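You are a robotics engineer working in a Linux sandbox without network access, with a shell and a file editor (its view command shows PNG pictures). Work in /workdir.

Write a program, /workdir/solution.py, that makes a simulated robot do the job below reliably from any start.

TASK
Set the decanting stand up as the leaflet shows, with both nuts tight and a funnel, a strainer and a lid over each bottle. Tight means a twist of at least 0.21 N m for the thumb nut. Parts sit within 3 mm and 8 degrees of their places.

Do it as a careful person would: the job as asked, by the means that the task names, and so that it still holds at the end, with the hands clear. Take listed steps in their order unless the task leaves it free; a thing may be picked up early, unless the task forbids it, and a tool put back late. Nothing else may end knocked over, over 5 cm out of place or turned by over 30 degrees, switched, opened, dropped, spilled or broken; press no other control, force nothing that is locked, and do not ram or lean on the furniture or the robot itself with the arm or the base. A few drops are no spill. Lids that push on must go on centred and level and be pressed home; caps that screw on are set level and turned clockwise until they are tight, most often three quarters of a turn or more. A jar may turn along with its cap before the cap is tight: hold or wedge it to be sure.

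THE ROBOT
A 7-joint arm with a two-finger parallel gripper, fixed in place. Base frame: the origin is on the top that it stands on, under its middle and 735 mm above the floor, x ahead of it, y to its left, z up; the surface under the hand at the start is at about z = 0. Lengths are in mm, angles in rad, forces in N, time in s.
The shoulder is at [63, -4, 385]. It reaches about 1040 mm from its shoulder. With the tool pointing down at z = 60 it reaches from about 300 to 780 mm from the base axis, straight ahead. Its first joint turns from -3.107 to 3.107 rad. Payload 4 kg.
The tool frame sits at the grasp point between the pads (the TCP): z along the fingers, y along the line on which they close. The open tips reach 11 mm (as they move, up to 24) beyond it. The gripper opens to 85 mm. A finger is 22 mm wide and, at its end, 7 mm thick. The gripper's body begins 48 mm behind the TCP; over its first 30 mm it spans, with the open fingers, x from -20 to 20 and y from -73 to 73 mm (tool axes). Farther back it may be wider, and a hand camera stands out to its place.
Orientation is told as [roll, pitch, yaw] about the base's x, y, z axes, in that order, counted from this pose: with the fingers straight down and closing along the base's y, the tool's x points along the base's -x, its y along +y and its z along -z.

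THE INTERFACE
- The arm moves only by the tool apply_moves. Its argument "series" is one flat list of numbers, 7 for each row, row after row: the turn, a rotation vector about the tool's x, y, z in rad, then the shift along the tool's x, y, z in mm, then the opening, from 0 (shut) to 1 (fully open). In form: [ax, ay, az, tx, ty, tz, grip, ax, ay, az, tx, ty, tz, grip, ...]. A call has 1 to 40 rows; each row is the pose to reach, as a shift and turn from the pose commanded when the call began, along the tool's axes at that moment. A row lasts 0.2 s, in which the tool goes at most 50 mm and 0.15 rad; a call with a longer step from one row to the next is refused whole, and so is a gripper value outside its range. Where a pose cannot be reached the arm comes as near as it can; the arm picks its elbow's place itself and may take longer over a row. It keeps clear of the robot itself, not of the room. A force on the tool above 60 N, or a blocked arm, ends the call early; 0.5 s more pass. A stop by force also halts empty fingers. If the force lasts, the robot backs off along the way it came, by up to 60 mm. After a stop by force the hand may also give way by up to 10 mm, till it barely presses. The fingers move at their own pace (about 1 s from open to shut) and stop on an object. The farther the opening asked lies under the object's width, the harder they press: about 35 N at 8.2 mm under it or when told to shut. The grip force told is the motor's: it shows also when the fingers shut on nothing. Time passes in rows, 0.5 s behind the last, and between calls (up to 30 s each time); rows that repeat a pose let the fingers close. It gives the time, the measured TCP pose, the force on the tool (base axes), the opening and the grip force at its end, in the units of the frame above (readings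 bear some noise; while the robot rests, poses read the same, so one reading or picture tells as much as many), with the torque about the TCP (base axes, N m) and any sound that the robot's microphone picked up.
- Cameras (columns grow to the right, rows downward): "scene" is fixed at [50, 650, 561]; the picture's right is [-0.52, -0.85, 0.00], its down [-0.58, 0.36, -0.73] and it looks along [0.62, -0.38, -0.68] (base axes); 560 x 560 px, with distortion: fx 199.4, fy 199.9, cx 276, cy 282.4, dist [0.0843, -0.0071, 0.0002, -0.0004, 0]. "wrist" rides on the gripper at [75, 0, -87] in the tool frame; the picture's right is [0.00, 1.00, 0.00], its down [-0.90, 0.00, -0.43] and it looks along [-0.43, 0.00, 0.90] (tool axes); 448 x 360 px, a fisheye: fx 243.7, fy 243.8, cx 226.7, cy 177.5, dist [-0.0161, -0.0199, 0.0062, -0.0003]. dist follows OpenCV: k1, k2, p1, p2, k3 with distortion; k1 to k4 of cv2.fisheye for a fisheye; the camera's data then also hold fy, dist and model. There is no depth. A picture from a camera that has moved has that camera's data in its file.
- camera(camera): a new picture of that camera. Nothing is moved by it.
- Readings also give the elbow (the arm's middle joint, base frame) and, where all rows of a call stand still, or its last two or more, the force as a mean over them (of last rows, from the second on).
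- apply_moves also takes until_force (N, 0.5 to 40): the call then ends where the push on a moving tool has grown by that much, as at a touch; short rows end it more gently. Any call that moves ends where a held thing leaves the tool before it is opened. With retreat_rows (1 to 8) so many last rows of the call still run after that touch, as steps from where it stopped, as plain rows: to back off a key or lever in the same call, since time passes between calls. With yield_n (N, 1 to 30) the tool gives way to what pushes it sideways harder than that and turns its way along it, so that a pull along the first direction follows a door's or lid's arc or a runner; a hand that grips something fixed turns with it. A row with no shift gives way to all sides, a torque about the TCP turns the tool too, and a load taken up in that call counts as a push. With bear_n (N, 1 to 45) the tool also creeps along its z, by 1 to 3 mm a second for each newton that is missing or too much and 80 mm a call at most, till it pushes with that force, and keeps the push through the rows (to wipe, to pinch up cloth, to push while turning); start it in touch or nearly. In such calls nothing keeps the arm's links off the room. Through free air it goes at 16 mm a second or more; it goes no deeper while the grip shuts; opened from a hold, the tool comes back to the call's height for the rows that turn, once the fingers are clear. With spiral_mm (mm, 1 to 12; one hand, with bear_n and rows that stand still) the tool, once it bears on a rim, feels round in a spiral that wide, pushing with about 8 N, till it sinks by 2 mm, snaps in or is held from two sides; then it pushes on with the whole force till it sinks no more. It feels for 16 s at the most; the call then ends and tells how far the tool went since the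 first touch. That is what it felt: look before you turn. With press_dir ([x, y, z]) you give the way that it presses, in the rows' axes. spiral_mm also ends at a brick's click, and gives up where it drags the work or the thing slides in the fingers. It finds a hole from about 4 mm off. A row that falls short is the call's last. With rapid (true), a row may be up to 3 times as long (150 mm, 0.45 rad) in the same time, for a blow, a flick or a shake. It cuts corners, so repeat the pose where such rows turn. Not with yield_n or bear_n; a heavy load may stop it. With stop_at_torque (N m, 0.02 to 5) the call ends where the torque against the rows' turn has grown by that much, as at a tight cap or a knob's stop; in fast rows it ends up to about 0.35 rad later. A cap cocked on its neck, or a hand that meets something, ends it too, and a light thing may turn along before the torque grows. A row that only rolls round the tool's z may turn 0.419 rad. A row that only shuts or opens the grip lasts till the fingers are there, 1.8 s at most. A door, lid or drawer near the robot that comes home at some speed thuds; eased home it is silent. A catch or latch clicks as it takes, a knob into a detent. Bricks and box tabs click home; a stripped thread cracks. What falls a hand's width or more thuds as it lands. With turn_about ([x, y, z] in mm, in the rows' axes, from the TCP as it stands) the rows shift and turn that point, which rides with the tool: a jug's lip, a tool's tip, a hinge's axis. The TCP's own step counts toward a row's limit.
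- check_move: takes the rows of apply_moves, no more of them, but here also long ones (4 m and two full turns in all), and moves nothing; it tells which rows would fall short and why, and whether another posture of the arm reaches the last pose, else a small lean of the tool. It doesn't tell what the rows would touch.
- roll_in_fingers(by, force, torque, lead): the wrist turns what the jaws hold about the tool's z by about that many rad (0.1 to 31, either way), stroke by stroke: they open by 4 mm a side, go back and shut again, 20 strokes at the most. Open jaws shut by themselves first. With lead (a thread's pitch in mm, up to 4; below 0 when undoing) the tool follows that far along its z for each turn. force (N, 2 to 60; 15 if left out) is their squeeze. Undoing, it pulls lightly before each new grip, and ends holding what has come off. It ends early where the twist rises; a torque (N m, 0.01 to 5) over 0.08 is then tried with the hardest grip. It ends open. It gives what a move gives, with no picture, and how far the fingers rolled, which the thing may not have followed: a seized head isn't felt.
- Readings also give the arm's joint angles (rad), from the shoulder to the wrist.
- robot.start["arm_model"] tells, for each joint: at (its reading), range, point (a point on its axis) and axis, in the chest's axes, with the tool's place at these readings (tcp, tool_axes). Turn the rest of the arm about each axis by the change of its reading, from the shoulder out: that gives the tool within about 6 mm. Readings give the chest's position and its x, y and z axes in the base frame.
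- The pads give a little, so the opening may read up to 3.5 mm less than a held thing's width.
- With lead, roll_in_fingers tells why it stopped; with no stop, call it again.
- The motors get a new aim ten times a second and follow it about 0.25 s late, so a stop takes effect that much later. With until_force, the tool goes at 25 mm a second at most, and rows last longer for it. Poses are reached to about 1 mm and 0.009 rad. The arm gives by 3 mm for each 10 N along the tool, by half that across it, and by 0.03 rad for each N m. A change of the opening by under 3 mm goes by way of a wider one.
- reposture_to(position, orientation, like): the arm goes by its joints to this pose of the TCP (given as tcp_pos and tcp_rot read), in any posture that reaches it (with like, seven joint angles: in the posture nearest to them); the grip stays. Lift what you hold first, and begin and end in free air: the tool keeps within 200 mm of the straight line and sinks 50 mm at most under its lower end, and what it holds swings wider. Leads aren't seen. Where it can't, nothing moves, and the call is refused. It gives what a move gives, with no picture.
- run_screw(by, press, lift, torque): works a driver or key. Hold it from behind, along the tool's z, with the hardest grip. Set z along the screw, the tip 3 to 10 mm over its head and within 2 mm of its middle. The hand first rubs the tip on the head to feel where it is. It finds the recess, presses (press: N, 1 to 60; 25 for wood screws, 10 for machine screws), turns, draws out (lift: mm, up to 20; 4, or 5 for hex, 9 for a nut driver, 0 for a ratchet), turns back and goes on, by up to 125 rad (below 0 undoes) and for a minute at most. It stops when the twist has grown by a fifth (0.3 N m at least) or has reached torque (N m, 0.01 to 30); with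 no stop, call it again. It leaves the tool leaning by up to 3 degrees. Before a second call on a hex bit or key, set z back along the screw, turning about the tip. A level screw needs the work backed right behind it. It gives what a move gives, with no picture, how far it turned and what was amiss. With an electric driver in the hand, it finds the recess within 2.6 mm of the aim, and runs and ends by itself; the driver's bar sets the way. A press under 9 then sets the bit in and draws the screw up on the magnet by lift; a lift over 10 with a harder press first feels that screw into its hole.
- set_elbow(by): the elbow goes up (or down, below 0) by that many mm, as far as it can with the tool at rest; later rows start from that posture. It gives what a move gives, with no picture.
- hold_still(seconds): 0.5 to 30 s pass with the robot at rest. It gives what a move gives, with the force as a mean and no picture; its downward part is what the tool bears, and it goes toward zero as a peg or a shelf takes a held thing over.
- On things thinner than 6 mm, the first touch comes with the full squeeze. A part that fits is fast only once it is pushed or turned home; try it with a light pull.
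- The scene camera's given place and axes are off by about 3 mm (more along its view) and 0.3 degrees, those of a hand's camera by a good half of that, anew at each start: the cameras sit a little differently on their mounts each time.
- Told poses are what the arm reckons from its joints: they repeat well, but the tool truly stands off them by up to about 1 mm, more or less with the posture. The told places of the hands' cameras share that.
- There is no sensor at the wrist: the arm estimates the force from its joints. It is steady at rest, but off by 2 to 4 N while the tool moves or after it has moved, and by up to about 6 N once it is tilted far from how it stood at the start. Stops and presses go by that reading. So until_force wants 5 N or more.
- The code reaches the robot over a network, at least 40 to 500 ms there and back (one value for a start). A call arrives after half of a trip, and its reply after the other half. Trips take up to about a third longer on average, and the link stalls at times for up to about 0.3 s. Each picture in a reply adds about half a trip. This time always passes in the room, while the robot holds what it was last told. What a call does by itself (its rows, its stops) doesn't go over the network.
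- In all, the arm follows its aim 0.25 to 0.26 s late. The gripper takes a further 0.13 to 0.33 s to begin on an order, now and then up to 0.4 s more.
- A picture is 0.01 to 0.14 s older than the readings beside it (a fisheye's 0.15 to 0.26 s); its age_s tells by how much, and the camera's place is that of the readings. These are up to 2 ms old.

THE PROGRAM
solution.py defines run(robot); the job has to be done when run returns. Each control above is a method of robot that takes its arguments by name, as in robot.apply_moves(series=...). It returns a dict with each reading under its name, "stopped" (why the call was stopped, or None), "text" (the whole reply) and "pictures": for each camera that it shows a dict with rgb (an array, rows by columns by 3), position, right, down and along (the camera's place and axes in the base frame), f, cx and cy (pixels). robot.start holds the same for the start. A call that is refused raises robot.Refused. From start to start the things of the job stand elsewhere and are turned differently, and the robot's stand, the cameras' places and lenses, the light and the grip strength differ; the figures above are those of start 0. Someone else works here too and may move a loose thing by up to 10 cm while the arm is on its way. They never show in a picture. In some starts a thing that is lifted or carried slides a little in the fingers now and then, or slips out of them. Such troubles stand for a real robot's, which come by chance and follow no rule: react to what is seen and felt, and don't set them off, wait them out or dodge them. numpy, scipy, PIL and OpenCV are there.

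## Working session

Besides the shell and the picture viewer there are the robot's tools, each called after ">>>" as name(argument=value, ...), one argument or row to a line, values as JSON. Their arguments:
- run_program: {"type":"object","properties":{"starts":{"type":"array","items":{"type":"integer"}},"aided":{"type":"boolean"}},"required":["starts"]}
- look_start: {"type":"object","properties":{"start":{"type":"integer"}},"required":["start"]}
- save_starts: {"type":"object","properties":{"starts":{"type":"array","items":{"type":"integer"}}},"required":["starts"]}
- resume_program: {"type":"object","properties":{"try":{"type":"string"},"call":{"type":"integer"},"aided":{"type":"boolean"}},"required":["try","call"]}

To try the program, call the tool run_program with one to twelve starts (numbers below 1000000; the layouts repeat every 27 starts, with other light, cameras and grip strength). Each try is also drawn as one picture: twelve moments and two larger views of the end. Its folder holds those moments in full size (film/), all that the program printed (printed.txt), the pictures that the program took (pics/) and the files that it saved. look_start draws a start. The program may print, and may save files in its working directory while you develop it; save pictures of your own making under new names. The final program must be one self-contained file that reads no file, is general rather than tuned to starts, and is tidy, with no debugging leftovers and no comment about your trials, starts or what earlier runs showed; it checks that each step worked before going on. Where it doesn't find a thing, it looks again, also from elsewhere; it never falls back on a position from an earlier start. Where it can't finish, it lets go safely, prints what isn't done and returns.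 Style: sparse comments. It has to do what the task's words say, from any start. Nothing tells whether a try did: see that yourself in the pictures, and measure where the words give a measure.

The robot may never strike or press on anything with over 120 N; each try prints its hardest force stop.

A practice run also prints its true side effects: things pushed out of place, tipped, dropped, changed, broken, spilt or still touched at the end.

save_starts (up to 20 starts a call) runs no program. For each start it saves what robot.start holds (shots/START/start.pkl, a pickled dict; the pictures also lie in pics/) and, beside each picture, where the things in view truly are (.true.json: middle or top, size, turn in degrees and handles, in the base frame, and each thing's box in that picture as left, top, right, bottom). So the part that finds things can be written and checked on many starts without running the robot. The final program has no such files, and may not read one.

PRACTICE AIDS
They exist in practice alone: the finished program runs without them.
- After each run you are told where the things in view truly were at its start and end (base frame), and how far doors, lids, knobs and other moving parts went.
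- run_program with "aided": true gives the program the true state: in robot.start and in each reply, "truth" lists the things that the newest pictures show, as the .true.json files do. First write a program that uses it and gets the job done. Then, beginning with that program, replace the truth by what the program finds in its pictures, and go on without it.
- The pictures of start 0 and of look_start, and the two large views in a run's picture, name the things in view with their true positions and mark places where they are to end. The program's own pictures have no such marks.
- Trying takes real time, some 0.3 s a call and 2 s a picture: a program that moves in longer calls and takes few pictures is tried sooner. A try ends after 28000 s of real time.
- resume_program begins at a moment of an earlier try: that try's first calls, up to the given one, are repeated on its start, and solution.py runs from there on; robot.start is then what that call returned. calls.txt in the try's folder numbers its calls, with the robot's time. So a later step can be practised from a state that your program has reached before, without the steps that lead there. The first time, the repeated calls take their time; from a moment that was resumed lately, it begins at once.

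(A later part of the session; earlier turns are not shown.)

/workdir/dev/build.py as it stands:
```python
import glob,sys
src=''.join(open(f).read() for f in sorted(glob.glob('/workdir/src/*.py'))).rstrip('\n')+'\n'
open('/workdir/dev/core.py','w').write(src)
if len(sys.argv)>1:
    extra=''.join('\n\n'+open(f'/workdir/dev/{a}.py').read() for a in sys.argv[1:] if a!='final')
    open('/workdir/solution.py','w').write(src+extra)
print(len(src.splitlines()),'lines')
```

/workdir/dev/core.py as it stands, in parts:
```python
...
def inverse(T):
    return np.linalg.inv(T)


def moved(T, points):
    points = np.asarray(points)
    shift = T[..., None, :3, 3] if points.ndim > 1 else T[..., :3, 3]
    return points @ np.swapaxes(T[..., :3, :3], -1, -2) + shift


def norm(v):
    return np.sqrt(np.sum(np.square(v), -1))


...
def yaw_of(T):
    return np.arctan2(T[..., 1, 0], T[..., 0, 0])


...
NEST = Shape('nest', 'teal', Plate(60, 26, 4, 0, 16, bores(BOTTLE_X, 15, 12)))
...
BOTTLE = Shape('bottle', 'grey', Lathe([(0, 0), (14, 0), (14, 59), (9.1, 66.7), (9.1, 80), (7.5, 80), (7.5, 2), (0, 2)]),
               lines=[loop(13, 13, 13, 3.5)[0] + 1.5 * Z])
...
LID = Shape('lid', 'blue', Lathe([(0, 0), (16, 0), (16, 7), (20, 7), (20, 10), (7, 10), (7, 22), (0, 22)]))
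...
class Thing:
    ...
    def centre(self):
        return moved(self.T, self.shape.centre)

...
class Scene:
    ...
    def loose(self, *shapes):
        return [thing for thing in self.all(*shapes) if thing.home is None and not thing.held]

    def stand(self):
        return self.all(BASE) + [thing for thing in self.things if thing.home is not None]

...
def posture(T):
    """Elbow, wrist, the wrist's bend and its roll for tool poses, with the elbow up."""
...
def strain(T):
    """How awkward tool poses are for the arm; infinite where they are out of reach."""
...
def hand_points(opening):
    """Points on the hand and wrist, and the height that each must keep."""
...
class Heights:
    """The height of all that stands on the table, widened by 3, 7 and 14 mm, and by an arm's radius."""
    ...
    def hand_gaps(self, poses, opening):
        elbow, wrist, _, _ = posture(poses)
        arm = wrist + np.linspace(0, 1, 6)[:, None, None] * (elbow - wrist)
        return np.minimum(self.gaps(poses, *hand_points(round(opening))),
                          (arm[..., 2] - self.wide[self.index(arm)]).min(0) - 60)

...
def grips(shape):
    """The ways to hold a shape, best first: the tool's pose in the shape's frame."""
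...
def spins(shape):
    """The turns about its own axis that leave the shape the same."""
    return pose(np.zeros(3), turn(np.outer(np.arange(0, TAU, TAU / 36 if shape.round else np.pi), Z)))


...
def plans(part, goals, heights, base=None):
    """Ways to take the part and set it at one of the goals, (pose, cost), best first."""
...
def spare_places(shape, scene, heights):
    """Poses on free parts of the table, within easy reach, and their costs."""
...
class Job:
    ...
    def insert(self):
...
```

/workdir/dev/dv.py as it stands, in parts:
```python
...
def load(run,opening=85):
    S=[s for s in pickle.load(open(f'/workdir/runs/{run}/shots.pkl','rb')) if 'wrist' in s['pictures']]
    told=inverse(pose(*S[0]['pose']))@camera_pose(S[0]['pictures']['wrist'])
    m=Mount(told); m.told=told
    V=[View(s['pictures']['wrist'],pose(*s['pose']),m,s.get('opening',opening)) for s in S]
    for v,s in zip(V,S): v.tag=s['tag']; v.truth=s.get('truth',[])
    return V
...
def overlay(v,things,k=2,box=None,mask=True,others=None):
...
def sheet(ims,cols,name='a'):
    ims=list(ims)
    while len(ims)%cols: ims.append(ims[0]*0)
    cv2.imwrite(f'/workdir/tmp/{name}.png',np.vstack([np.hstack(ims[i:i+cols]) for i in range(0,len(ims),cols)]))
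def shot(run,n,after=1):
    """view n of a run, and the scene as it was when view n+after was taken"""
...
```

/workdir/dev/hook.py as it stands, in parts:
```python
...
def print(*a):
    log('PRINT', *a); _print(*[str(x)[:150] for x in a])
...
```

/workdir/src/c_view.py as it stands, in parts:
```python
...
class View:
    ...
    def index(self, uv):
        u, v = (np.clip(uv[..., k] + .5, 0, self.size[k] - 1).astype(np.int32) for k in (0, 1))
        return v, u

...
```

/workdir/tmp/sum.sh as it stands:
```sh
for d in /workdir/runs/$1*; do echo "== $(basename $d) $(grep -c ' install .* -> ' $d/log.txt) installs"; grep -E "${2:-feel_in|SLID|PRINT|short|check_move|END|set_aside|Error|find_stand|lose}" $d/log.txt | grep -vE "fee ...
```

```bash
cd /workdir; sh tmp/sum.sh 020 | head -150; cat dev/hook.py
```

```text
== 020_start10 14 installs
c59 set_aside -> None 
c230 weigh_up v64 -> None [ 3.3 -0.1 30.8]t25 0.76 SLID
c409 set_aside -> None 
c421 PRINT Setback: the strainer cannot be set down as it is held
c431 set_aside -> None 
c515 PRINT The stand is set up.
c515 END cpu 114 MB 313
== 020_start12 0 installs
c59 set_aside -> None 
c73 travel short [375.4 300. 197.9]t0 [191.9 443.5 215. ]t0 234 [0.588, 1.353, -1.719, 1.703, 1.33, 1.681, -0.654]
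c73 PRINT Setback: the nest slipped out of the fingers
c73 lose nest@[-0. 0. 22.9] [191.9 443.5 215. ] -> None 
c84 PRINT Setback: there is no way to grip the nest
c91 PRINT Setback: there is no way to grip the nest
c98 PRINT Setback: there is no way to grip the nest
c105 PRINT Setback: there is no way to grip the nest
c112 PRINT Setback: there is no way to grip the nest
c119 PRINT Setback: there is no way to grip the nest
c126 PRINT Setback: there is no way to grip the nest
c129 PRINT Stopped, as there is no way to grip the nest.
c130 PRINT Not fitted: nest, bottle, bottle, sleeve, sleeve, bar, nut, nut, funnel, funnel, strainer, strainer, lid, lid.
c130 END cpu 61 MB 276
== 020_start14 13 installs
c58 set_aside -> None 
c140 feelt0 12 3 -> True bottle 10.4 10.4 11.8 11.8 0.3 err [-1.1 -0.3 -0.3]
c359 feelt0 40 3 -> True funnel 5.4 -0.1 err [-0.3 0.2 0.1]
c411 set_aside -> None 
c463 PRINT Setback: there is no way to grip the lid
c470 PRINT Setback: there is no way to grip the lid
c477 PRINT Setback: there is no way to grip the lid
c484 PRINT Setback: there is no way to grip the lid
c491 PRINT Setback: there is no way to grip the lid
c498 PRINT Setback: there is no way to grip the lid
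c505 PRINT Setback: there is no way to grip the lid
c512 PRINT Setback: there is no way to grip the lid
c515 PRINT Stopped, as there is no way to grip the lid.
c516 PRINT Not fitted: lid.
c516 END cpu 113 MB 275
== 020_start17 14 installs
c56 check_move would fall short: row 11, 12, 13, 14 (row 11: joint 6, 7 at its end (1 is at the shoulder); short by 6.0 mm and 0.75 rad; another postu
c112 check_move would fall short: row 11, 12, 13, 14 (row 11: joint 2, 7 at its end (1 is at the shoulder); short by 4.0 mm and 0.611 rad; another pos
c129 feelt56 12 3 -> True bottle 11.8 12.1 12.0 12.0 8.9 0.3 err [-0.9 -0.4 0.9]
c225 weigh_up v63 -> None [-0.6 -0. 28.9]t3 0.75 SLID
c311 PRINT Setback: the funnel is not where it was
c318 lose funnel@[784. 207.1 31.2] -> None 
c428 set_aside -> None 
c510 PRINT The stand is set up.
c510 END cpu 116 MB 282
== 020_start24 2 installs
c4 travel short [ 28.4 398.7 380. ]t32 [ 62.6 437.6 341. ]t0 170 [1.484, 0.37, -0.11, 1.62, 0.042, 1.154, 1.539]
c8 travel short [ 62.4 400. 380. ]t32 [ 62.6 437.6 340.9]t0 174 [1.482, 0.37, -0.112, 1.62, 0.044, 1.154, 1.538]
c108 PRINT Setback: there is no way to grip the bottle
c115 PRINT Setback: there is no way to grip the bottle
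c122 PRINT Setback: there is no way to grip the bottle
c129 PRINT Setback: there is no way to grip the bottle
c136 PRINT Setback: there is no way to grip the bottle
c143 PRINT Setback: there is no way to grip the bottle
c150 PRINT Setback: there is no way to grip the bottle
c157 PRINT Setback: there is no way to grip the bottle
c160 PRINT Stopped, as there is no way to grip the bottle.
c161 PRINT Not fitted: bottle, sleeve, sleeve, bar, nut, nut, funnel, funnel, strainer, strainer, lid, lid.
c161 END cpu 72 MB 291
== 020_start26 14 installs
c144 feelt0 12 3 -> True bottle 9.0 8.8 0.1 err [ 1.1 0.3 -0.1]
c233 check_move would fall short: row 9 (row 9: joint 4 at its end (1 is at the shoulder); short by 4.0 mm and 1.78 rad; another posture of the arm re
c234 check_move would fall short: row 9 (row 9: joint 4 at its end (1 is at the shoulder); short by 5.0 mm and 1.728 rad; another posture of the arm r
c235 check_move would fall short: row 9 (row 9: joint 4 at its end (1 is at the shoulder); short by 4.0 mm and 2.374 rad; another posture of the arm r
c236 check_move would fall short: row 9 (row 9: joint 4 at its end (1 is at the shoulder); short by 4.0 mm and 2.182 rad; another posture of the arm r
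c316 weigh_up v97 -> None [-3.4 0. 29.7]t15 0.65 SLID
c437 PRINT Setback: the strainer is not where it was
c444 lose strainer@[893.4 228.2 14.6] -> None 
c465 set_aside -> None 
c504 weigh_up v143 -> None [ 3.2 0.3 40.1]t8 0.54 SLID
c549 PRINT The stand is set up.
c549 END cpu 138 MB 415
== 020_start5 14 installs
c32 travel short [-119.1 253. 255.9]t6 [-121.6 259.5 396.2]t6 140 [0.998, 0.656, -1.901, 1.899, 0.691, 1.438, -0.852]
c90 find_stand [v29] -> True 
c90 PRINT Setback: the bottle cannot be set down as it is held
c100 set_aside -> None 
c120 weigh_up v35 -> None [24.6 0.6 48.9]t43 0.61 SLID
c120 find_stand [v35] -> True 
c123 weigh_up v36 -> None [26.4 -0.1 44.4]t44 0.68 SLID
c428 set_aside -> None 
c467 weigh_up v117 -> None [ 0.7 0. 42.2]t0 0.64 SLID
c512 PRINT The stand is set up.
c512 END cpu 117 MB 300
== 020_start8 14 installs
c31 lose funnel@[-47.6 226.2 21.1]T61 -> None 
c35 lose funnel@[101.7 497.9 21.6]T54 -> None 
c125 feelt0 12 3 -> True bottle 10.7 0.5 err [-0.4 -0.2 -0.5]
c160 feelt0 12 3 -> True bottle 9.2 9.2 10.5 9.5 0.3 err [-1.3 0.1 -0.3]
c252 feelt0 23 3 -> True bar 8.1 7.8 7.8 7.8 8.2 7.3 7.8 8.2 7.5 4.2 -0.9 err [-0.6 0.8 0.9]
c353 lose funnel@[136. 64.7 19.9]T59 -> None 
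c388 lose funnel@[462.8 243.9 31. ] -> None 
c431 check_move would fall short: row 11, 12, 13 (row 11: joint 7 at its end (1 is at the shoulder); short by 4.0 mm and 0.663 rad; another posture of
c432 check_move would fall short: row 11, 12, 13, 14, 15, 16 (row 11: joint 7 at its end (1 is at the shoulder); short by 4.0 mm and 0.681 rad; anothe
c435 weigh_up v118 -> None [ 9.6 0.6 48.9]t23 0.69 SLID
c440 set_aside -> None 
c485 set_aside -> None 
c566 PRINT The stand is set up.
c566 END cpu 160 MB 460
import pickle as _pk, time as _tm, sys as _sys, traceback as _tb, os as _os
np.set_printoptions(precision=1, suppress=True, linewidth=200)
_LOG = open('log.txt', 'a', buffering=1); _T0 = _tm.time(); _S = dict(job=None, n=0, calls=0)
_os.makedirs('v', exist_ok=True)
_print = print
def log(*a):
    j = _S['job']
    _print(f"[{_tm.time()-_T0:4.0f} c{_S['calls']} t{j.arm.reply['t'] if j and 't' in j.arm.reply else 0:.0f}]", *a, file=_LOG)
def print(*a):
    log('PRINT', *a); _print(*[str(x)[:150] for x in a])
def _name(sh): return next(k for k, v in globals().items() if v is sh and k.isupper())
def _state(j): return dict(things=[(_name(t.shape), t.T.copy(), t.held, t.home) for t in j.scene.things], bench=j.scene.bench, mount=j.arm.mount.T, told=_S['told'], tool=j.arm.tool)
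def _d(x):
    if isinstance(x, Thing): return f"{x.shape.name}@{x.centre}" + (f"T{np.degrees(x.tilt):.0f}" if x.tilt > .02 and not x.held else '')
    if isinstance(x, Shape): return x.name
    if isinstance(x, np.ndarray) and x.shape == (4, 4): return f"{x[:3,3]}t{np.degrees(np.arccos(min(abs(x[2,2]),1))):.0f}"
    if isinstance(x, View): return f'v{x.n}'
    if isinstance(x, (list, tuple)): return '[' + ' '.join(_d(y) for y in x[:3]) + ('..]' if len(x) > 3 else ']')
    if isinstance(x, float): return f'{x:.2f}'
    return '' if isinstance(x, Heights) else str(x)
def _trace(cls, name, after=None):
    f = getattr(cls, name)
    def g(s, *a, **k):
        args = ' '.join(_d(x) for x in a)
        try: r = f(s, *a, **k)
        except Setback as e: log(name, args, 'SETBACK', e); raise
        log(name, args, '->', _d(r), after(s, *a) if after else ''); return r
    setattr(cls, name, g)
class _Rob:
    def __init__(s, r): s.r, s.start, s.Refused = r, r.start, r.Refused
    def __getattr__(s, k):
        f = getattr(s.r, k)
        def g(**kw):
            _S['calls'] += 1; r = f(**kw)
            if k == 'camera': _S['pic'] = r
            elif k == 'check_move':
                if 'fall short' in r['text']: log('check_move', r['text'][:260].replace('\n', ' '))
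            elif k == 'roll_in_fingers': log(k, r.get('fingers rolled'), r['tcp_pos'], r['opening'], r['stopped'], r.get('sound', ''))
            elif r.get('stopped') and 'as much as was asked' not in r['stopped'] or k != 'apply_moves': log(k, str(r.get('stopped'))[:70], r['tcp_pos'], 'F', r['contact_force'])
            return r
        return g
_look = Arm.look
def _look2(s):
    v = _look(s); v.n = _S['n']; _S['n'] += 1; r = _S['pic']
    _pk.dump(dict(pic=r['pictures']['wrist'], opening=s.opening, truth=r.get('truth'), call=_S['calls'], **_state(_S['job'])), open(f'v/{v.n}.pkl', 'wb')); return v
Arm.look = _look2
_init = Job.__init__
def _init2(s, robot): _init(s, _Rob(robot)); _S['job'] = s; _S['told'] = s.arm.mount.T
Job.__init__ = _init2
_sup = support
def support(*a):
    r = _sup(*a); _S['sup'] = r; return r
_trace(Job, 'survey', lambda s: ' '.join(_d(t) for t in s.scene.things[1:]) + f" mount {s.arm.mount.T[:3,3]} {1000*turn_of(s.arm.mount.T[:3,:3]@_S['told'][:3,:3].T)}")
_trace(Scene, 'survey', lambda s, v: ' '.join(_d(t) for t in s.things[1:]))
_trace(Scene, 'measure', lambda s, p, v: _d(p) + f' {support(p, v, s.things)[0]:.2f}')
_trace(Scene, 'lose'); _trace(Scene, 'track_stand', lambda s, *a: f'{s.stand()[0].T[:3,3]} {np.degrees(yaw_of(s.stand()[0].T)):.1f}')
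_trace(Job, 'take', lambda s, *a: f"tool {_d(s.arm.tool)} o{s.arm.opening} lean{np.degrees(np.arccos(-s.grip.T[2,2])) if s.grip else 0:.0f} q{s.arm.joints}")
_trace(Job, 'weigh_up', lambda s, v: f'{_d(s.arm.load.T)} {support(s.arm.load, [v], s.scene.things)[0]:.2f} ' + ('SLID' if s.held_at is s.arm.load.T else f'{(s.arm.load.T-s.held_at)[:3,3]}'))
_lower = Job.lower
def _lower2(s, t, d):
    g = _lower(s, t, d); _S.setdefault('gaps', []).append(f"{g:.1f}{'' if s.arm.reply['stopped'] else '!'}"); return g
Job.lower = _lower2
_trace(Job, 'feel_in', lambda s, t, d, k: s.arm.load.shape.name + ' ' + ' '.join(_S.pop('gaps')) + f" err {(s.arm.tool-t)[:3,3] @ t[:3,:3]}")
_trace(Scene, 'misfit', lambda s, p, v: _d(p)); _trace(Scene, 'find_stand')
for _n in ('set_aside', 'tighten', 'recover', 'install'): _trace(Job, _n)
_trav = Arm.travel
def _trav2(s, target, h, **k):
    try: _trav(s, target, h, **k)
    finally:
        if s.off(target) > 5: log('travel short', _d(target), _d(s.tool), round(s.off(target)), s.joints)
Arm.travel = _trav2
_run = run
def run(robot):
    try: _run(robot)
    except Exception: log(_tb.format_exc()); raise
    finally:
        import resource; log('END cpu', round(_tm.process_time()), 'MB', resource.getrusage(0).ru_maxrss // 1000)
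```

```bash
cd /workdir; cat dev/dv.py; cat tmp/ov.py; cat tmp/t11.py; for s in 12 14 24; do ls runs/020_start$s/v | wc -l; done; sed -n 1,200p runs/020_start12/log.txt | cut -c1-260 | sed -n '8,32p'
```

```text
import pickle,sys,time,json
sys.path.insert(0,'/workdir/dev')
from core import *
np.set_printoptions(precision=2,suppress=True,linewidth=170)
NAMES={'steel stand base':'BASE','bottle nest':'NEST','funnel bar':'BAR','spacer sleeve':'SLEEVE','open frosted bottle':'BOTTLE','cup funnel':'FUNNEL','strainer cup':'STRAINER','dust lid':'LID','thumb nut':'NUT','first decanting stand parts board':'PEG_BOARD','second decanting stand parts board':'TUBE_BOARD'}
import core
def load(run,opening=85):
    S=[s for s in pickle.load(open(f'/workdir/runs/{run}/shots.pkl','rb')) if 'wrist' in s['pictures']]
    told=inverse(pose(*S[0]['pose']))@camera_pose(S[0]['pictures']['wrist'])
    m=Mount(told); m.told=told
    V=[View(s['pictures']['wrist'],pose(*s['pose']),m,s.get('opening',opening)) for s in S]
    for v,s in zip(V,S): v.tag=s['tag']; v.truth=s.get('truth',[])
    return V
def truths(V):
    d={}
    for v in V:
        for t in v.truth: d[(t['name'],tuple(t['centre']))]=t
    return list(d.values())
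def things_of(ts):
    out=[]
    for t in ts:
        if t['name'] in NAMES:
            sh=getattr(core,NAMES[t['name']]); c=np.array(t['centre'],float); R=turn(Z*np.radians(t['yaw']))
            if 'board' in t['name']: c[2]=4
            th=Thing(sh,pose(c-R@sh.centre,R)); th.truth=t; out.append(th)
    return out
def overlay(v,things,k=2,box=None,mask=True,others=None):
    im=cv2.resize(v.rgb[...,::-1],None,fx=k,fy=k,interpolation=cv2.INTER_CUBIC)
    if mask:
        cs,_=cv2.findContours(cv2.resize(v.free.astype('u1'),None,fx=k,fy=k,interpolation=0),cv2.RETR_LIST,cv2.CHAIN_APPROX_NONE); cv2.drawContours(im,cs,-1,(255,0,255),1)
    for t in things:
        if not in_view(t,v): continue
        p,uv,n,w=visible_edges(t,v,things if others is None else others)
        for a in (uv+.5)*k-.5: cv2.circle(im,(int(a[0]*8),int(a[1]*8)),8 if k>2.5 else 4,(0,255,0),-1,cv2.LINE_AA,3)
    if box is not None:
        c=v.project(box[0]); h=box[1]; pad=int(400*k)
        im=cv2.copyMakeBorder(im,pad,pad,pad,pad,0); x,y=(c*k).astype(int)+pad; h=int(h*k); im=im[y-h:y+h,x-h:x+h]
    return im
def sheet(ims,cols,name='a'):
    ims=list(ims)
    while len(ims)%cols: ims.append(ims[0]*0)
    cv2.imwrite(f'/workdir/tmp/{name}.png',np.vstack([np.hstack(ims[i:i+cols]) for i in range(0,len(ims),cols)]))
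def shot(run,n,after=1):
    """view n of a run, and the scene as it was when view n+after was taken"""
    import glob
    d=pickle.load(open(glob.glob(f'/workdir/runs/{run}*')[0]+f'/v/{n}.pkl','rb'))
    try: e=pickle.load(open(glob.glob(f'/workdir/runs/{run}*')[0]+f'/v/{n+after}.pkl','rb'))
    except Exception: e=d
    m=Mount(e['mount']); m.told=d['told']; v=View(d['pic'],d['tool'] if 'tool' in d else camera_pose(d['pic'])@inverse(d['told']),m,d['opening']); v.truth=d['truth'] or []; v.n=n; v.call=d['call']
    S=Scene(); S.bench=e['bench']; S.things=[Thing(getattr(core,a),T,h,home) for a,T,h,home in e['things']]
    return v,S
def held(S): return next((t for t in S.things if t.held),None)
import sys; sys.path.insert(0,'/workdir/dev')
from dv import *
run=sys.argv[1]; idx=eval(sys.argv[2]); k=float(sys.argv[3]); cols=int(sys.argv[4]); box=eval(sys.argv[5]) if len(sys.argv)>5 else (0,0,448,360); after=int(sys.argv[6]) if len(sys.argv)>6 else 1
ims=[]
for n in idx:
    v,S=shot(run,abs(n),after); im=overlay(v,S.things[1:] if n>=0 else [],k,None,False,S.things); im=im[int(box[1]*k):int(box[3]*k),int(box[0]*k):int(box[2]*k)].copy()
    cv2.putText(im,str(abs(n)),(4,16),0,.5,(0,255,255),1); ims.append(im)
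sheet(ims,cols)
import sys,glob; sys.path.insert(0,'/workdir/dev')
from dv import *
for s in ():
    d=pickle.load(open(f'/workdir/shots/{s}/start.pkl','rb'))
    class R: start=d
    a=Arm(R); e,w,b,r=posture(a.tool); print(e,d['elbow'],round(b,2),round(r,2),d['joint angles'], to_polar(a.tool,a.joints[6]), abs(from_polar(to_polar(a.tool,0)[None])[0]-a.tool).max())
for sh in set(STEPS): print(sh.name,len(grips(sh)))
for f in sorted(glob.glob('tmp/det_*.pkl')):
    S=Scene(); S.things=[Thing(getattr(core,n.upper()) if n!='robot' else PEDESTAL,T) for n,T in pickle.load(open(f,'rb'))]
    L=S.all(LEAFLET)[0]; S.bench=pose(L.T[:3,3]*[1,1,0],turn(Z*yaw_of(L.T))); base=S.all(BASE)[0]; out=[]; t0=time.time(); done=[]
    for sh in STEPS:
        part=min([t for t in S.all(sh) if t not in done],key=lambda t:t.axis[2])
        xs=[0] if sh in (NEST,BAR) else [-82,82] if sh in(SLEEVE,NUT) else [-31,31]
        goals=[(base.T@pose([x,0,SEAT[sh]]),0) for x in xs]
        goals=[g for g in goals if not any(t.shape is sh and norm(t.T[:3,3]-g[0][:3,3])<5 for t in done)]
        H=Heights(S,[part]); P=plans(part,goals,H,base); vs=vantages(part.centre,H,S,85)
        if P:
            p=P[0]; tl=np.degrees(np.arccos(-(part.T@p.spin@p.grip.T)[2,2])); th=np.degrees(np.arccos(-p.grip.T[2,2]))
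            out.append(f'{sh.name}:{p.cost:.1f}'+(f'(th{th:.0f},tilt{tl:.0f})' if th>1 or tl>8 else '')+('' if vs else 'NOVIEW'))
        else: out.append(f'{sh.name}:NONE@{part.centre.round()}')
        part.T=goals[P[0].goal if P else 0][0]@pose(Z*(-7 if sh is NUT else 0)); done.append(part)
    print(f[8:-4],f'{time.time()-t0:.0f}s',' '.join(out),flush=True)
42
133
51
[ 227 c54 t124] weigh_up v22 -> None [-0.2 -0.  22.2]t1 0.79 [-0.2 -0.   0.3]
[ 233 c59 t134] set_aside  -> None 
[ 240 c63 t140] measure nest@[-20. 480.   8.] [v23 v24] -> True nest@[-19.9 480.    7.2] 0.77
[ 248 c71 t152] take nest@[-19.9 480.    7.2] [v23 v24] [[[375.4 300.   10. ]t0 0]] -> True tool [-20.  479.8  54.9]t0 o41.6 lean0 q[1.073, 1.564, -1.457, 1.689, 1.578, 1.459, -1.019]
[ 252 c73 t152] apply_moves stopped in row 12: the held thing left the tool; the commanded pose is [191.9, 443.5, 215.0] F [-0.8, 0.1, -1.5]
[ 252 c73 t156] travel short [375.4 300.  197.9]t0 [191.9 443.5 215. ]t0 234 [0.588, 1.353, -1.719, 1.703, 1.33, 1.681, -0.654]
[ 252 c73 t156] install nest SETBACK the nest slipped out of the fingers
[ 252 c73 t156] PRINT Setback: the nest slipped out of the fingers
[ 252 c73 t156] lose nest@[-0.   0.  22.9] [191.9 443.5 215. ] -> None 
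[ 255 c75 t160] recover  -> None 
[ 258 c77 t162] set_elbow None [171.7, 423.8, 226.7] F [-2.1, -0.4, -2.5]
[ 271 c84 t175] measure nest@[188.1 400.   15.6]T11 [v28 v29] -> True nest@[187.9 400.1  14.7]T13 0.82
[ 271 c84 t175] take nest@[187.9 400.1  14.7]T13 [v28 v29] [[[375.4 300.   10. ]t0 0]] -> False tool [120.5 387.  174.7]t0 o85.2 lean0 q[1.391, 0.541, -0.03, 2.011, 0.028, 0.588, -0.178]
[ 271 c84 t175] take nest@[187.9 400.1  14.7]T13 [v28 v29] [[[520.  60.   0.]t0 0] [[-20. 480.   0.]t0 0] [[400.  60.   0.]t0 0]] -> False tool [120.5 387.  174.7]t0 o85.2 lean0 q[1.391, 0.541, -0.03, 2.011, 0.028, 0.588, -0.178]
[ 271 c84 t175] install nest SETBACK there is no way to grip the nest
[ 271 c84 t175] PRINT Setback: there is no way to grip the nest
[ 274 c87 t180] recover  -> None 
[ 280 c91 t186] measure nest@[187.9 400.1  14.7]T13 [v30 v31] -> True nest@[187.4 400.   14.6]T15 0.83
[ 281 c91 t186] take nest@[187.4 400.   14.6]T15 [v30 v31] [[[375.4 300.   10. ]t0 0]] -> False tool [251.2 422.4 137.7]t25 o85.2 lean0 q[0.941, 0.721, 0.105, 1.965, -0.993, 0.595, -1.023]
[ 281 c91 t186] take nest@[187.4 400.   14.6]T15 [v30 v31] [[[520.  60.   0.]t0 0] [[-20. 480.   0.]t0 0] [[400.  60.   0.]t0 0]] -> False tool [251.2 422.4 137.7]t25 o85.2 lean0 q[0.941, 0.721, 0.105, 1.965, -0.993, 0.595, -1.023]
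[ 281 c91 t186] install nest SETBACK there is no way to grip the nest
[ 281 c91 t186] PRINT Setback: there is no way to grip the nest
[ 283 c94 t192] recover  -> None 
[ 288 c98 t195] measure nest@[187.4 400.   14.6]T15 [v32 v33] -> True nest@[187.5 400.   14.5]T15 0.80
[ 289 c98 t195] take nest@[187.5 400.   14.5]T15 [v32 v33] [[[375.4 300.   10. ]t0 0]] -> False tool [148.2 360.9 143.5]t25 o85.2 lean0 q[0.873, 0.613, -0.164, 2.32, -1.391, 0.314, -0.677]
```

```bash
cd /workdir; export OPENBLAS_NUM_THREADS=1; python3 dev/build.py hook >/dev/null; cat > tmp/f1.py <<'E'
import sys; sys.path.insert(0,'/workdir/dev')
from dv import *
ims=[]
for run,idx in (('020_start12',(28,31)),('020_start14',(120,123)),('020_start24',(36,39))):
    for n in idx:
        v,S=shot(run,n); im=overlay(v,[],1.3,None,False,S.things); cv2.putText(im,f'{run} {n}',(4,16),0,.5,(0,255,255),1); ims.append(im)
sheet(ims,2)
E
python3 tmp/f1.py; grep -E "measure" runs/020_start14/log.txt | tail -3 | cut -c1-200;  grep -E "measure" runs/020_start24/log.txt | tail -3 | cut -c1-200
```

```text
[1380 c498 t1184] measure lid@[787.1 419.9  15.4]T19 [v127 v128] -> True lid@[787.3 419.9  15.5]T19 0.75
[1391 c505 t1191] measure lid@[787.3 419.9  15.5]T19 [v129 v130] -> True lid@[787.2 420.   15.5]T19 0.78
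[1401 c512 t1199] measure lid@[787.2 420.   15.5]T19 [v131 v132] -> True lid@[787.1 420.   15.3]T18 0.77
[ 349 c143 t250] measure bottle@[707.3 368.1  14. ]T90 [v45 v46] -> True bottle@[707.4 368.1  14. ]T90 0.66
[ 359 c150 t259] measure bottle@[707.4 368.1  14. ]T90 [v47 v48] -> True bottle@[707.4 368.   13.9]T90 0.65
[ 369 c157 t268] measure bottle@[707.4 368.   13.9]T90 [v49 v50] -> True bottle@[707.  368.1  13.9]T91 0.66
```

View /workdir/tmp/a.png

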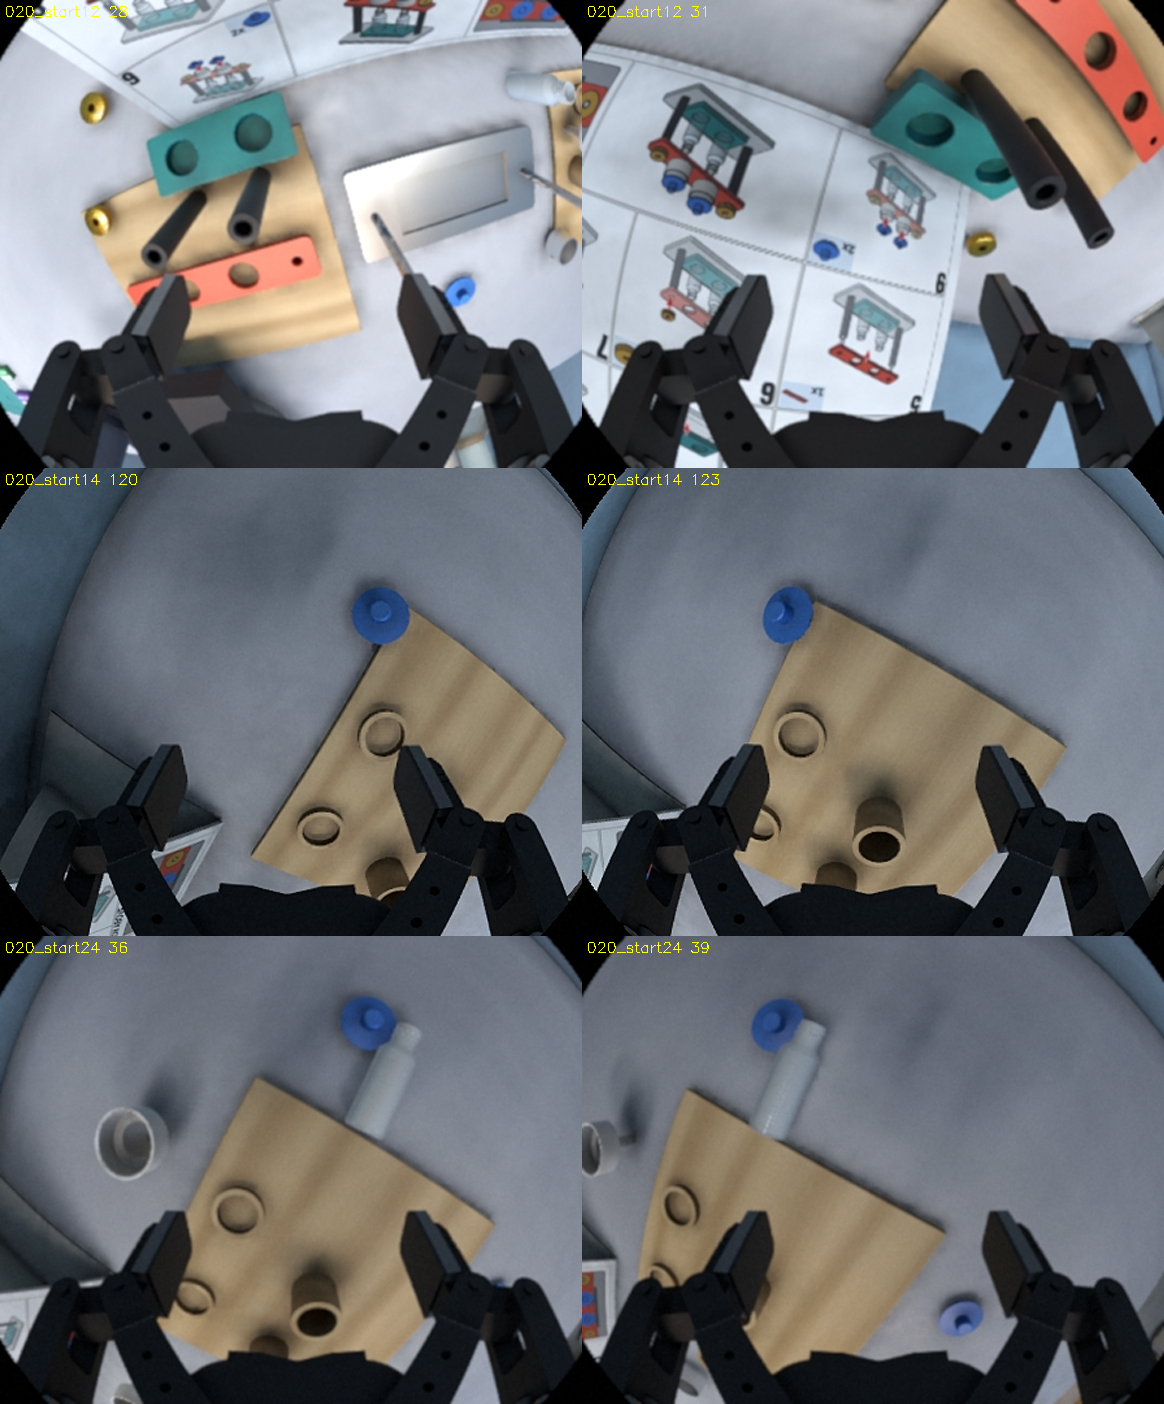

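```bash
cd /workdir; export OPENBLAS_NUM_THREADS=1; cat > tmp/f2.py <<'E'
import sys; sys.path.insert(0,'/workdir/dev')
from dv import *
for run,n,sh,at in (('020_start12',31,NEST,(188,400)),('020_start14',128,LID,(787,420)),('020_start24',46,BOTTLE,(707,368))):
    v,S=shot(run,n)
    part=min(S.loose(sh),key=lambda t:norm(t.centre[:2]-at)); H=Heights(S,[part]); base=S.stand()[0]
    print(run,part.centre,part.axis,'bench',S.bench[:3,3],np.degrees(yaw_of(S.bench)), 'in bench',moved(inverse(S.bench),part.centre))
    rows=[]
    for g in grips(sh):
        P=part.T@spins(sh)@g.T
        st=strain(P); gp=H.hand_gaps(P,g.wide)[0]; gp2=H.hand_gaps(P,g.width)[0]
        for k in range(len(P)): rows.append((g.cost,st[k],min(gp[k],gp2[k]),np.degrees(np.arccos(-g.T[2,2])),np.degrees(np.arccos(-P[k,2,2])),g.wide,*g.T[:3,3]))
    R=np.array(rows); ok=np.isfinite(R[:,1])
    print(len(R),'reachable',ok.sum(),'clear',(R[:,2]>=0).sum(),'both',(ok&(R[:,2]>=0)).sum())
    Q=R[ok]; print(Q[np.argsort(-Q[:,2])[:5]])
    Q=R[ok&(R[:,2]>=0)]; print(Q[np.argsort(Q[:,0]+Q[:,1])[:4]])
    goals=spare_places(sh,S,H); P=plans(part,goals,H,base); print([(round(p.cost,1),p.goal) for p in P[:8]])
E
python3 tmp/f2.py
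```

```text
020_start12 [187.4  399.97  14.57] [-0.    0.25  0.97] bench [364.12 433.2    0.  ] 1.8193387316123857 in bench [-177.68  -27.6    14.57]
222 reachable 219 clear 1 both 0
[[  2.17   0.37 -56.07   0.    14.61  66.     0.     0.    28.29]
 [  2.17   0.49 -56.07   0.    14.61  66.     0.     0.    28.29]
 [  0.6    0.07 -58.28   8.59   6.02  54.    -0.    -2.16  30.28]
 [  1.75   0.37 -58.49   0.    14.61  66.     0.     0.    25.79]
 [  1.75   0.48 -58.49   0.    14.61  66.     0.     0.    25.79]]
[]
[]
020_start14 [787.26 419.89  15.53] [-0.02  0.32  0.95] bench [374.83 433.42   0.  ] 1.6554959776171387 in bench [411.86 -25.44  15.53]
5256 reachable 384 clear 748 both 0
[[  4.31   2.62  -1.05  33.75  23.17  48.    10.07   0.    23.58]
 [  4.31   0.79  -1.05  33.75  23.17  48.   -10.07   0.    23.58]
 [  3.71   0.79  -1.05  33.75  23.17  58.   -10.07   0.    23.58]
 [  3.71   2.62  -1.05  33.75  23.17  58.    10.07   0.    23.58]
 [  3.94   0.4   -1.24  45.    30.4   58.   -12.82   0.    21.32]]
[]
[]
020_start24 [707.4  368.06  13.98] [ 1.    0.08 -0.  ] bench [238.86 483.07   0.  ] -0.2533578588910303 in bench [ 469.04 -112.94   13.98]
11088 reachable 2488 clear 38 both 20
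[[  3.19   0.57   1.85 123.75  33.75  46.   -14.41   0.    28.37]
 [  3.79   0.57   1.85 123.75  33.75  36.   -14.41   0.    28.37]
 [  2.96   0.99   1.67 112.5   22.5   46.    16.01   0.    31.37]
 [  3.56   0.3    1.67 112.5   22.5   36.   -16.01   0.    31.37]
 [  2.96   0.3    1.67 112.5   22.5   46.   -16.01   0.    31.37]]
[[  2.57   0.15   0.02 101.25  11.25  46.   -12.09   0.    23.59]
 [  2.72   0.15   1.27 101.25  11.25  46.   -17.     0.    34.62]
 [  2.72   0.17   1.4  101.25  15.06  46.   -17.     0.    34.62]
 [  2.96   0.3    1.67 112.5   22.5   46.   -16.01   0.    31.37]]
[(np.float64(9.7), 5), (np.float64(10.3), 5), (np.float64(10.3), 5), (np.float64(10.3), 5), (np.float64(10.6), 5), (np.float64(10.6), 5), (np.float64(10.8), 5), (np.float64(11.4), 5)]
```

```bash
cd /workdir; export OPENBLAS_NUM_THREADS=1; cat > tmp/f3.py <<'E'
import sys; sys.path.insert(0,'/workdir/dev')
from dv import *
v,S=shot('020_start12',31); sh=NEST
part=S.loose(sh)[0]; H=Heights(S,[part])
for t in S.things[1:]: print(t.shape.name,t.centre,end='; ')
print()
for g in grips(sh)[:3]:
  for P in part.T@spins(sh)@g.T:
    pts,keep=hand_points(54); w=moved(P,pts); gap=w[:,2]-keep-H.levels[0][H.index(w)]; k=gap.argmin()
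    print(g.cost,gap[k],pts[k],w[k],H.hand_gaps(P[None],54)[0], posture(P)[:2])
E
python3 tmp/f3.py; cat tmp/list.py | head -20; grep -E "survey|travel short" runs/020_start24/log.txt | cut -c1-900
```

```text
leaflet [488.01 460.12  44.67]; board [637.69 284.81  24.46]; board [132.7  282.12  11.38]; lid [645.1  228.83  18.99]; nut [ 87.07 481.63   7.  ]; bar [134.86 284.75  20.99]; lid [375.08 175.67  10.98]; nut [ 44.87 379.62  15.  ]; sleeve [209.8  361.82  59.01]; sleeve [148.86 362.61  58.99]; funnel [539.03 331.76  39.04]; bottle [471.15 385.59  39.99]; funnel [666.5  110.53  31.01]; base [375.44 300.07  69.33]; strainer [771.05 174.21  21.14]; bottle [795.05 304.95  17.57]; strainer [522.84 193.64  23.71]; nest [187.4  399.97  14.57]; 
0 -97.88109638708882 [104. -16. -80.] [174.25 526.84  87.35] [-97.88] (array([149.85, 341.71, 613.91]), array([187.19, 483.69, 335.78]))
0 -8.001311852455501 [-58.    12.67 -80.  ] [176.3  482.25  98.98] [-8.] (array([149.85, 341.71, 613.91]), array([187.19, 483.69, 335.78]))
0.6 -58.27516919689651 [104.   -3.2 -80. ] [186.61 515.36 105.32] [-58.28] (array([153.59, 324.25, 636.68]), array([185.83, 435.95, 344.46]))
0.6 -38.21494008727679 [-58.   -12.67 -80.  ] [202.   492.14  86.36] [-38.21] (array([147.69, 361.28, 582.56]), array([188.54, 529.6 , 320.05]))
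0.6 -132.4347871181127 [104.   -9.6 -80. ] [181.02 535.    68.08] [-132.43] (array([147.69, 361.28, 582.56]), array([188.54, 529.6 , 320.05]))
0.6 7.00488746087089 [ 44.6 -16.  -80. ] [201.7  367.12 121.02] [7.] (array([153.59, 324.25, 636.68]), array([185.83, 435.95, 344.46]))
import json,pickle,sys,math
for s in map(int,sys.argv[1:]):
    d=json.load(open(f'/workdir/shots/{s}/pics/000_scene.true.json'))['things']
    w=json.load(open(f'/workdir/shots/{s}/pics/000_wrist.true.json'))['things']
    seen={(t['name'],tuple(t['centre'])):t for t in d+w}
    out=[]
    for t in sorted(seen.values(),key=lambda t:t['name']):
        n=t['name'].replace('decanting stand ','').replace('open frosted ','').replace('steel stand ','').replace('spacer ','').replace('thumb ','').replace('dust ','').replace(' cup','').replace('cup ','').replace('bottle nest','nest').replace('funnel bar','bar')
        c=[int(v) for v in t['centre']]
        out.append(f"{n}{c}".replace(' ','')+(f"y{int(t['yaw'])}" if n in('base','nest','bar','leaflet') or 'board' in n else '')+(f"T{t['tilt']}" if t['tilt'] else ''))
    print(s,' '.join(out))
[   2 c4 t3] travel short [ 28.4 398.7 380. ]t32 [ 62.6 437.6 341. ]t0 170 [1.484, 0.37, -0.11, 1.62, 0.042, 1.154, 1.539]
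[   5 c8 t5] travel short [ 62.4 400.  380. ]t32 [ 62.6 437.6 340.9]t0 174 [1.482, 0.37, -0.112, 1.62, 0.044, 1.154, 1.538]
[ 174 c35 t46] survey [v0 v1 v2..] -> None leaflet@[364.  505.3  45.5]T61 board@[544.6 330.7  24.3] board@[ 44.  337.1  11.7] lid@[602.  155.8  11. ] nest@[ 99.2 260.   15.9] nut@[-156.1  355.7    7. ] lid@[736.6 396.6  11. ] nut@[-83.2 432.   15.7]T49 bar@[ 48.6 339.3  21. ] sleeve@[ 58.4 417.6  59. ] sleeve@[118.2 421.7  59. ] strainer@[344.9 352.8  14.4] funnel@[595.7 489.1  31. ] funnel@[329.  419.9  31.1] strainer@[448.2 144.9  14.5] base@[289.  206.2  69.5] bottle@[706.4 368.4  14.6]T89 bottle@[510.1 433.   48. ]
[ 213 c49 t107] survey  -> None leaflet@[364.  505.3  45.5]T61 board@[544.8 331.1  24.5] board@[ 44.  337.1  11.7] lid@[601.1 156.3  11. ] nest@[ 99.5 259.7  15.9] nut@[-155.3  355.2    7. ] lid@[736.6 396.6  11. ] bar@[ 49.4 339.   21. ] sleeve@[ 58.4 418.3  59. ] sleeve@[117.3 422.3  59. ] strainer@[342.9 353.9  14.5] funnel@[595.7 489.1  31. ] funnel@[328.8 421.   31. ] strainer@[447.3 145.6  14.5] base@[289.1 206.2  69.2] bottle@[706.4 368.4  14.6]T89 bottle@[510.1 433.   48. ] nut@[-83.6 428.7  14.9]T49 mount [ 74.2  -0.6 -86.1] [-0.6 -5.7 -0.9]
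```

```bash
cd /workdir; head -12 runs/020_start24/calls.txt | cut -c1-250; python3 - <<'E'
import pickle
d=pickle.load(open('shots/24/start.pkl','rb')); print(d['tcp_pos'],d['joint angles'],d['elbow']); 
for j in d['arm_model']['joints'] if 'joints' in d['arm_model'] else [d['arm_model']]: print(j)
import glob
for s in range(27):
    d=pickle.load(open(f'shots/{s}/start.pkl','rb')); print(s,[round(x) for x in d['tcp_pos']],d['joint angles'][0],end=' | ')
E
```

```text
1 0.7 s apply_moves
2 1.5 s apply_moves
3 2.2 s apply_moves
4 2.9 s apply_moves
5 3.0 s camera
6 3.9 s apply_moves
7 4.6 s apply_moves
8 5.3 s apply_moves
9 5.4 s camera
10 10.4 s apply_moves
11 10.4 s camera
12 15.9 s apply_moves
[62.9, 437.6, 341.1] [1.484, 0.37, -0.108, 1.62, 0.042, 1.154, 1.539] [79.1, 150.1, 776.8]
{'at': [1.48301, 0.36914, -0.10873, 1.62019, 0.04206, 1.15384, 1.53955], 'range': [[-3.05433, 3.05433], [-2.19911, 2.19911], [-3.05433, 3.05433], [0.03491, 2.53073], [-3.05433, 3.05433], [-2.04204, 2.04204], [-3.05433, 3.05433]], 'point': [[60.0, 0.0, -128.3], [65.4, -0.5, 0.0], [78.4, 74.6, 196.2], [78.7, 150.1, 392.7], [66.4, 340.6, 308.7], [63.2, 437.4, 265.8], [62.9, 437.5, 98.4]], 'axis': [[0.0, 0.0, 1.0], [-0.9961, 0.0877, 0.0], [-0.0317, -0.3594, -0.9326], [-0.9991, -0.0137, 0.0392], [0.0284, -0.9142, 0.4044], [-0.9995, -0.0307, 0.0007], [0.0008, -0.0006, 1.0]], 'slides': [False, False, False, False, False, False, False], 'tcp': [62.8, 437.6, -43.7], 'tool_axes': [[-1.0, 0.0006, 0.0008], [0.0006, 1.0, 0.0006], [-0.0008, 0.0006, -1.0]]}
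0 [373, 294, 325] 0.625 | 1 [524, 74, 330] -0.459 | 2 [241, 465, 330] 1.138 | 3 [486, -246, 353] -0.288 | 4 [448, 264, 353] 0.356 | 5 [162, 482, 346] 1.293 | 6 [185, 511, 292] 1.349 | 7 [354, 341, 337] 0.777 | 8 [415, 108, 284] -0.353 | 9 [370, 398, 290] 0.791 | 10 [562, -182, 262] 0.031 | 11 [511, 185, 297] -0.024 | 12 [420, 345, 313] 0.641 | 13 [267, 325, 310] 0.92 | 14 [276, 429, 311] 1.016 | 15 [459, 159, 269] -0.079 | 16 [538, -73, 266] 0.335 | 17 [520, -148, 262] 0.131 | 18 [574, 72, 284] -0.365 | 19 [536, 94, 353] -0.382 | 20 [349, 270, 254] 0.616 | 21 [202, 473, 244] 1.227 | 22 [568, 82, 264] -0.344 | 23 [555, -79, 274] 0.349 | 24 [63, 438, 341] 1.484 | 25 [446, 225, 299] 0.222 | 26 [374, 267, 279] 0.548 | 
```

```bash
cd /workdir; ls runs | tr '\n' ' '; for f in $(grep -l "slipped\|left the tool" runs/*/log.txt); do echo == $f; grep -B2 -A0 "left the tool" $f | cut -c1-210; grep -A8 "left the tool" $f | grep -E "measure" | head -1 | cut -c1-160; done
```

```text
003_start2 004_start4 005_start3 006_start4 007_start4 008_start4 009_start10 009_start13 009_start15 009_start5 009_start6 009_start8 010_start12 010_start14 010_start17 010_start19 010_start2 010_start21 010_start24 010_start26 010_start7 010_start9 011_start4 012_start4 013_start4 014_start4 017_start11 017_start22 017_start4 018_start22 019_start22 020_start10 020_start12 020_start14 020_start17 020_start24 020_start26 020_start5 020_start8 == runs/013_start4/log.txt
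[  99 c41 t94] survey  -> None leaflet@[362.2 503.4  45.9]T61 board@[546.6 330.1  24.6] board@[ 32.1 331.4  12.3] nest@[ 78.8 251.6  16. ] lid@[349.2 174.   11. ] lid@[266.6 407.3  11. ] nut@[-60.1 497.7   7. ]
[ 107 c45 t103] measure nest@[ 78.8 251.6  16. ] [v19 v20] -> True nest@[ 79.2 252.   16.3] 0.87
[ 119 c56 t118] apply_moves stopped in row 5: the held thing left the tool; the commanded pose is now the measured one [79.3, 251.5, 64.5] F [-0.8, -1.1, -1.2]
[ 119 c56 t118] apply_moves stopped in row 5: the held thing left the tool; the commanded pose is now the measured one [79.3, 251.5, 64.5] F [-0.8, -1.1, -1.2]
== runs/017_start4/log.txt
[1148 c305 t906] measure strainer@[662.8 135.6  14.5] [v71 v72] -> True strainer@[660.1 137.7  14.8] 0.68
[1161 c313 t920] take strainer@[660.1 137.7  14.8] [v71 v72] [[[252.  300.4 126. ]t0 0] [[313.7 296.4 126. ]t0 0]] -> True tool [660.1 137.4  70.4]t0 o35.7 lean0 q[0.234, 1.089, 0.019, 1.169, -0.016, 0.883, -0.
[1165 c315 t920] apply_moves stopped in row 13: the held thing left the tool; the commanded pose is [546.8, 315.1, 192.0] F [-1.2, 2.6, 0.0]
[1173 c320 t930] measure strainer@[726.8 214.2  14.5] [v74 v75] -> True strainer@[725.7 214.4  14.8] 0.68
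== runs/020_start12/log.txt
[ 240 c63 t140] measure nest@[-20. 480.   8.] [v23 v24] -> True nest@[-19.9 480.    7.2] 0.77
[ 248 c71 t152] take nest@[-19.9 480.    7.2] [v23 v24] [[[375.4 300.   10. ]t0 0]] -> True tool [-20.  479.8  54.9]t0 o41.6 lean0 q[1.073, 1.564, -1.457, 1.689, 1.578, 1.459, -1.019]
[ 252 c73 t152] apply_moves stopped in row 12: the held thing left the tool; the commanded pose is [191.9, 443.5, 215.0] F [-0.8, 0.1, -1.5]
[ 271 c84 t175] measure nest@[188.1 400.   15.6]T11 [v28 v29] -> True nest@[187.9 400.1  14.7]T13 0.82
```

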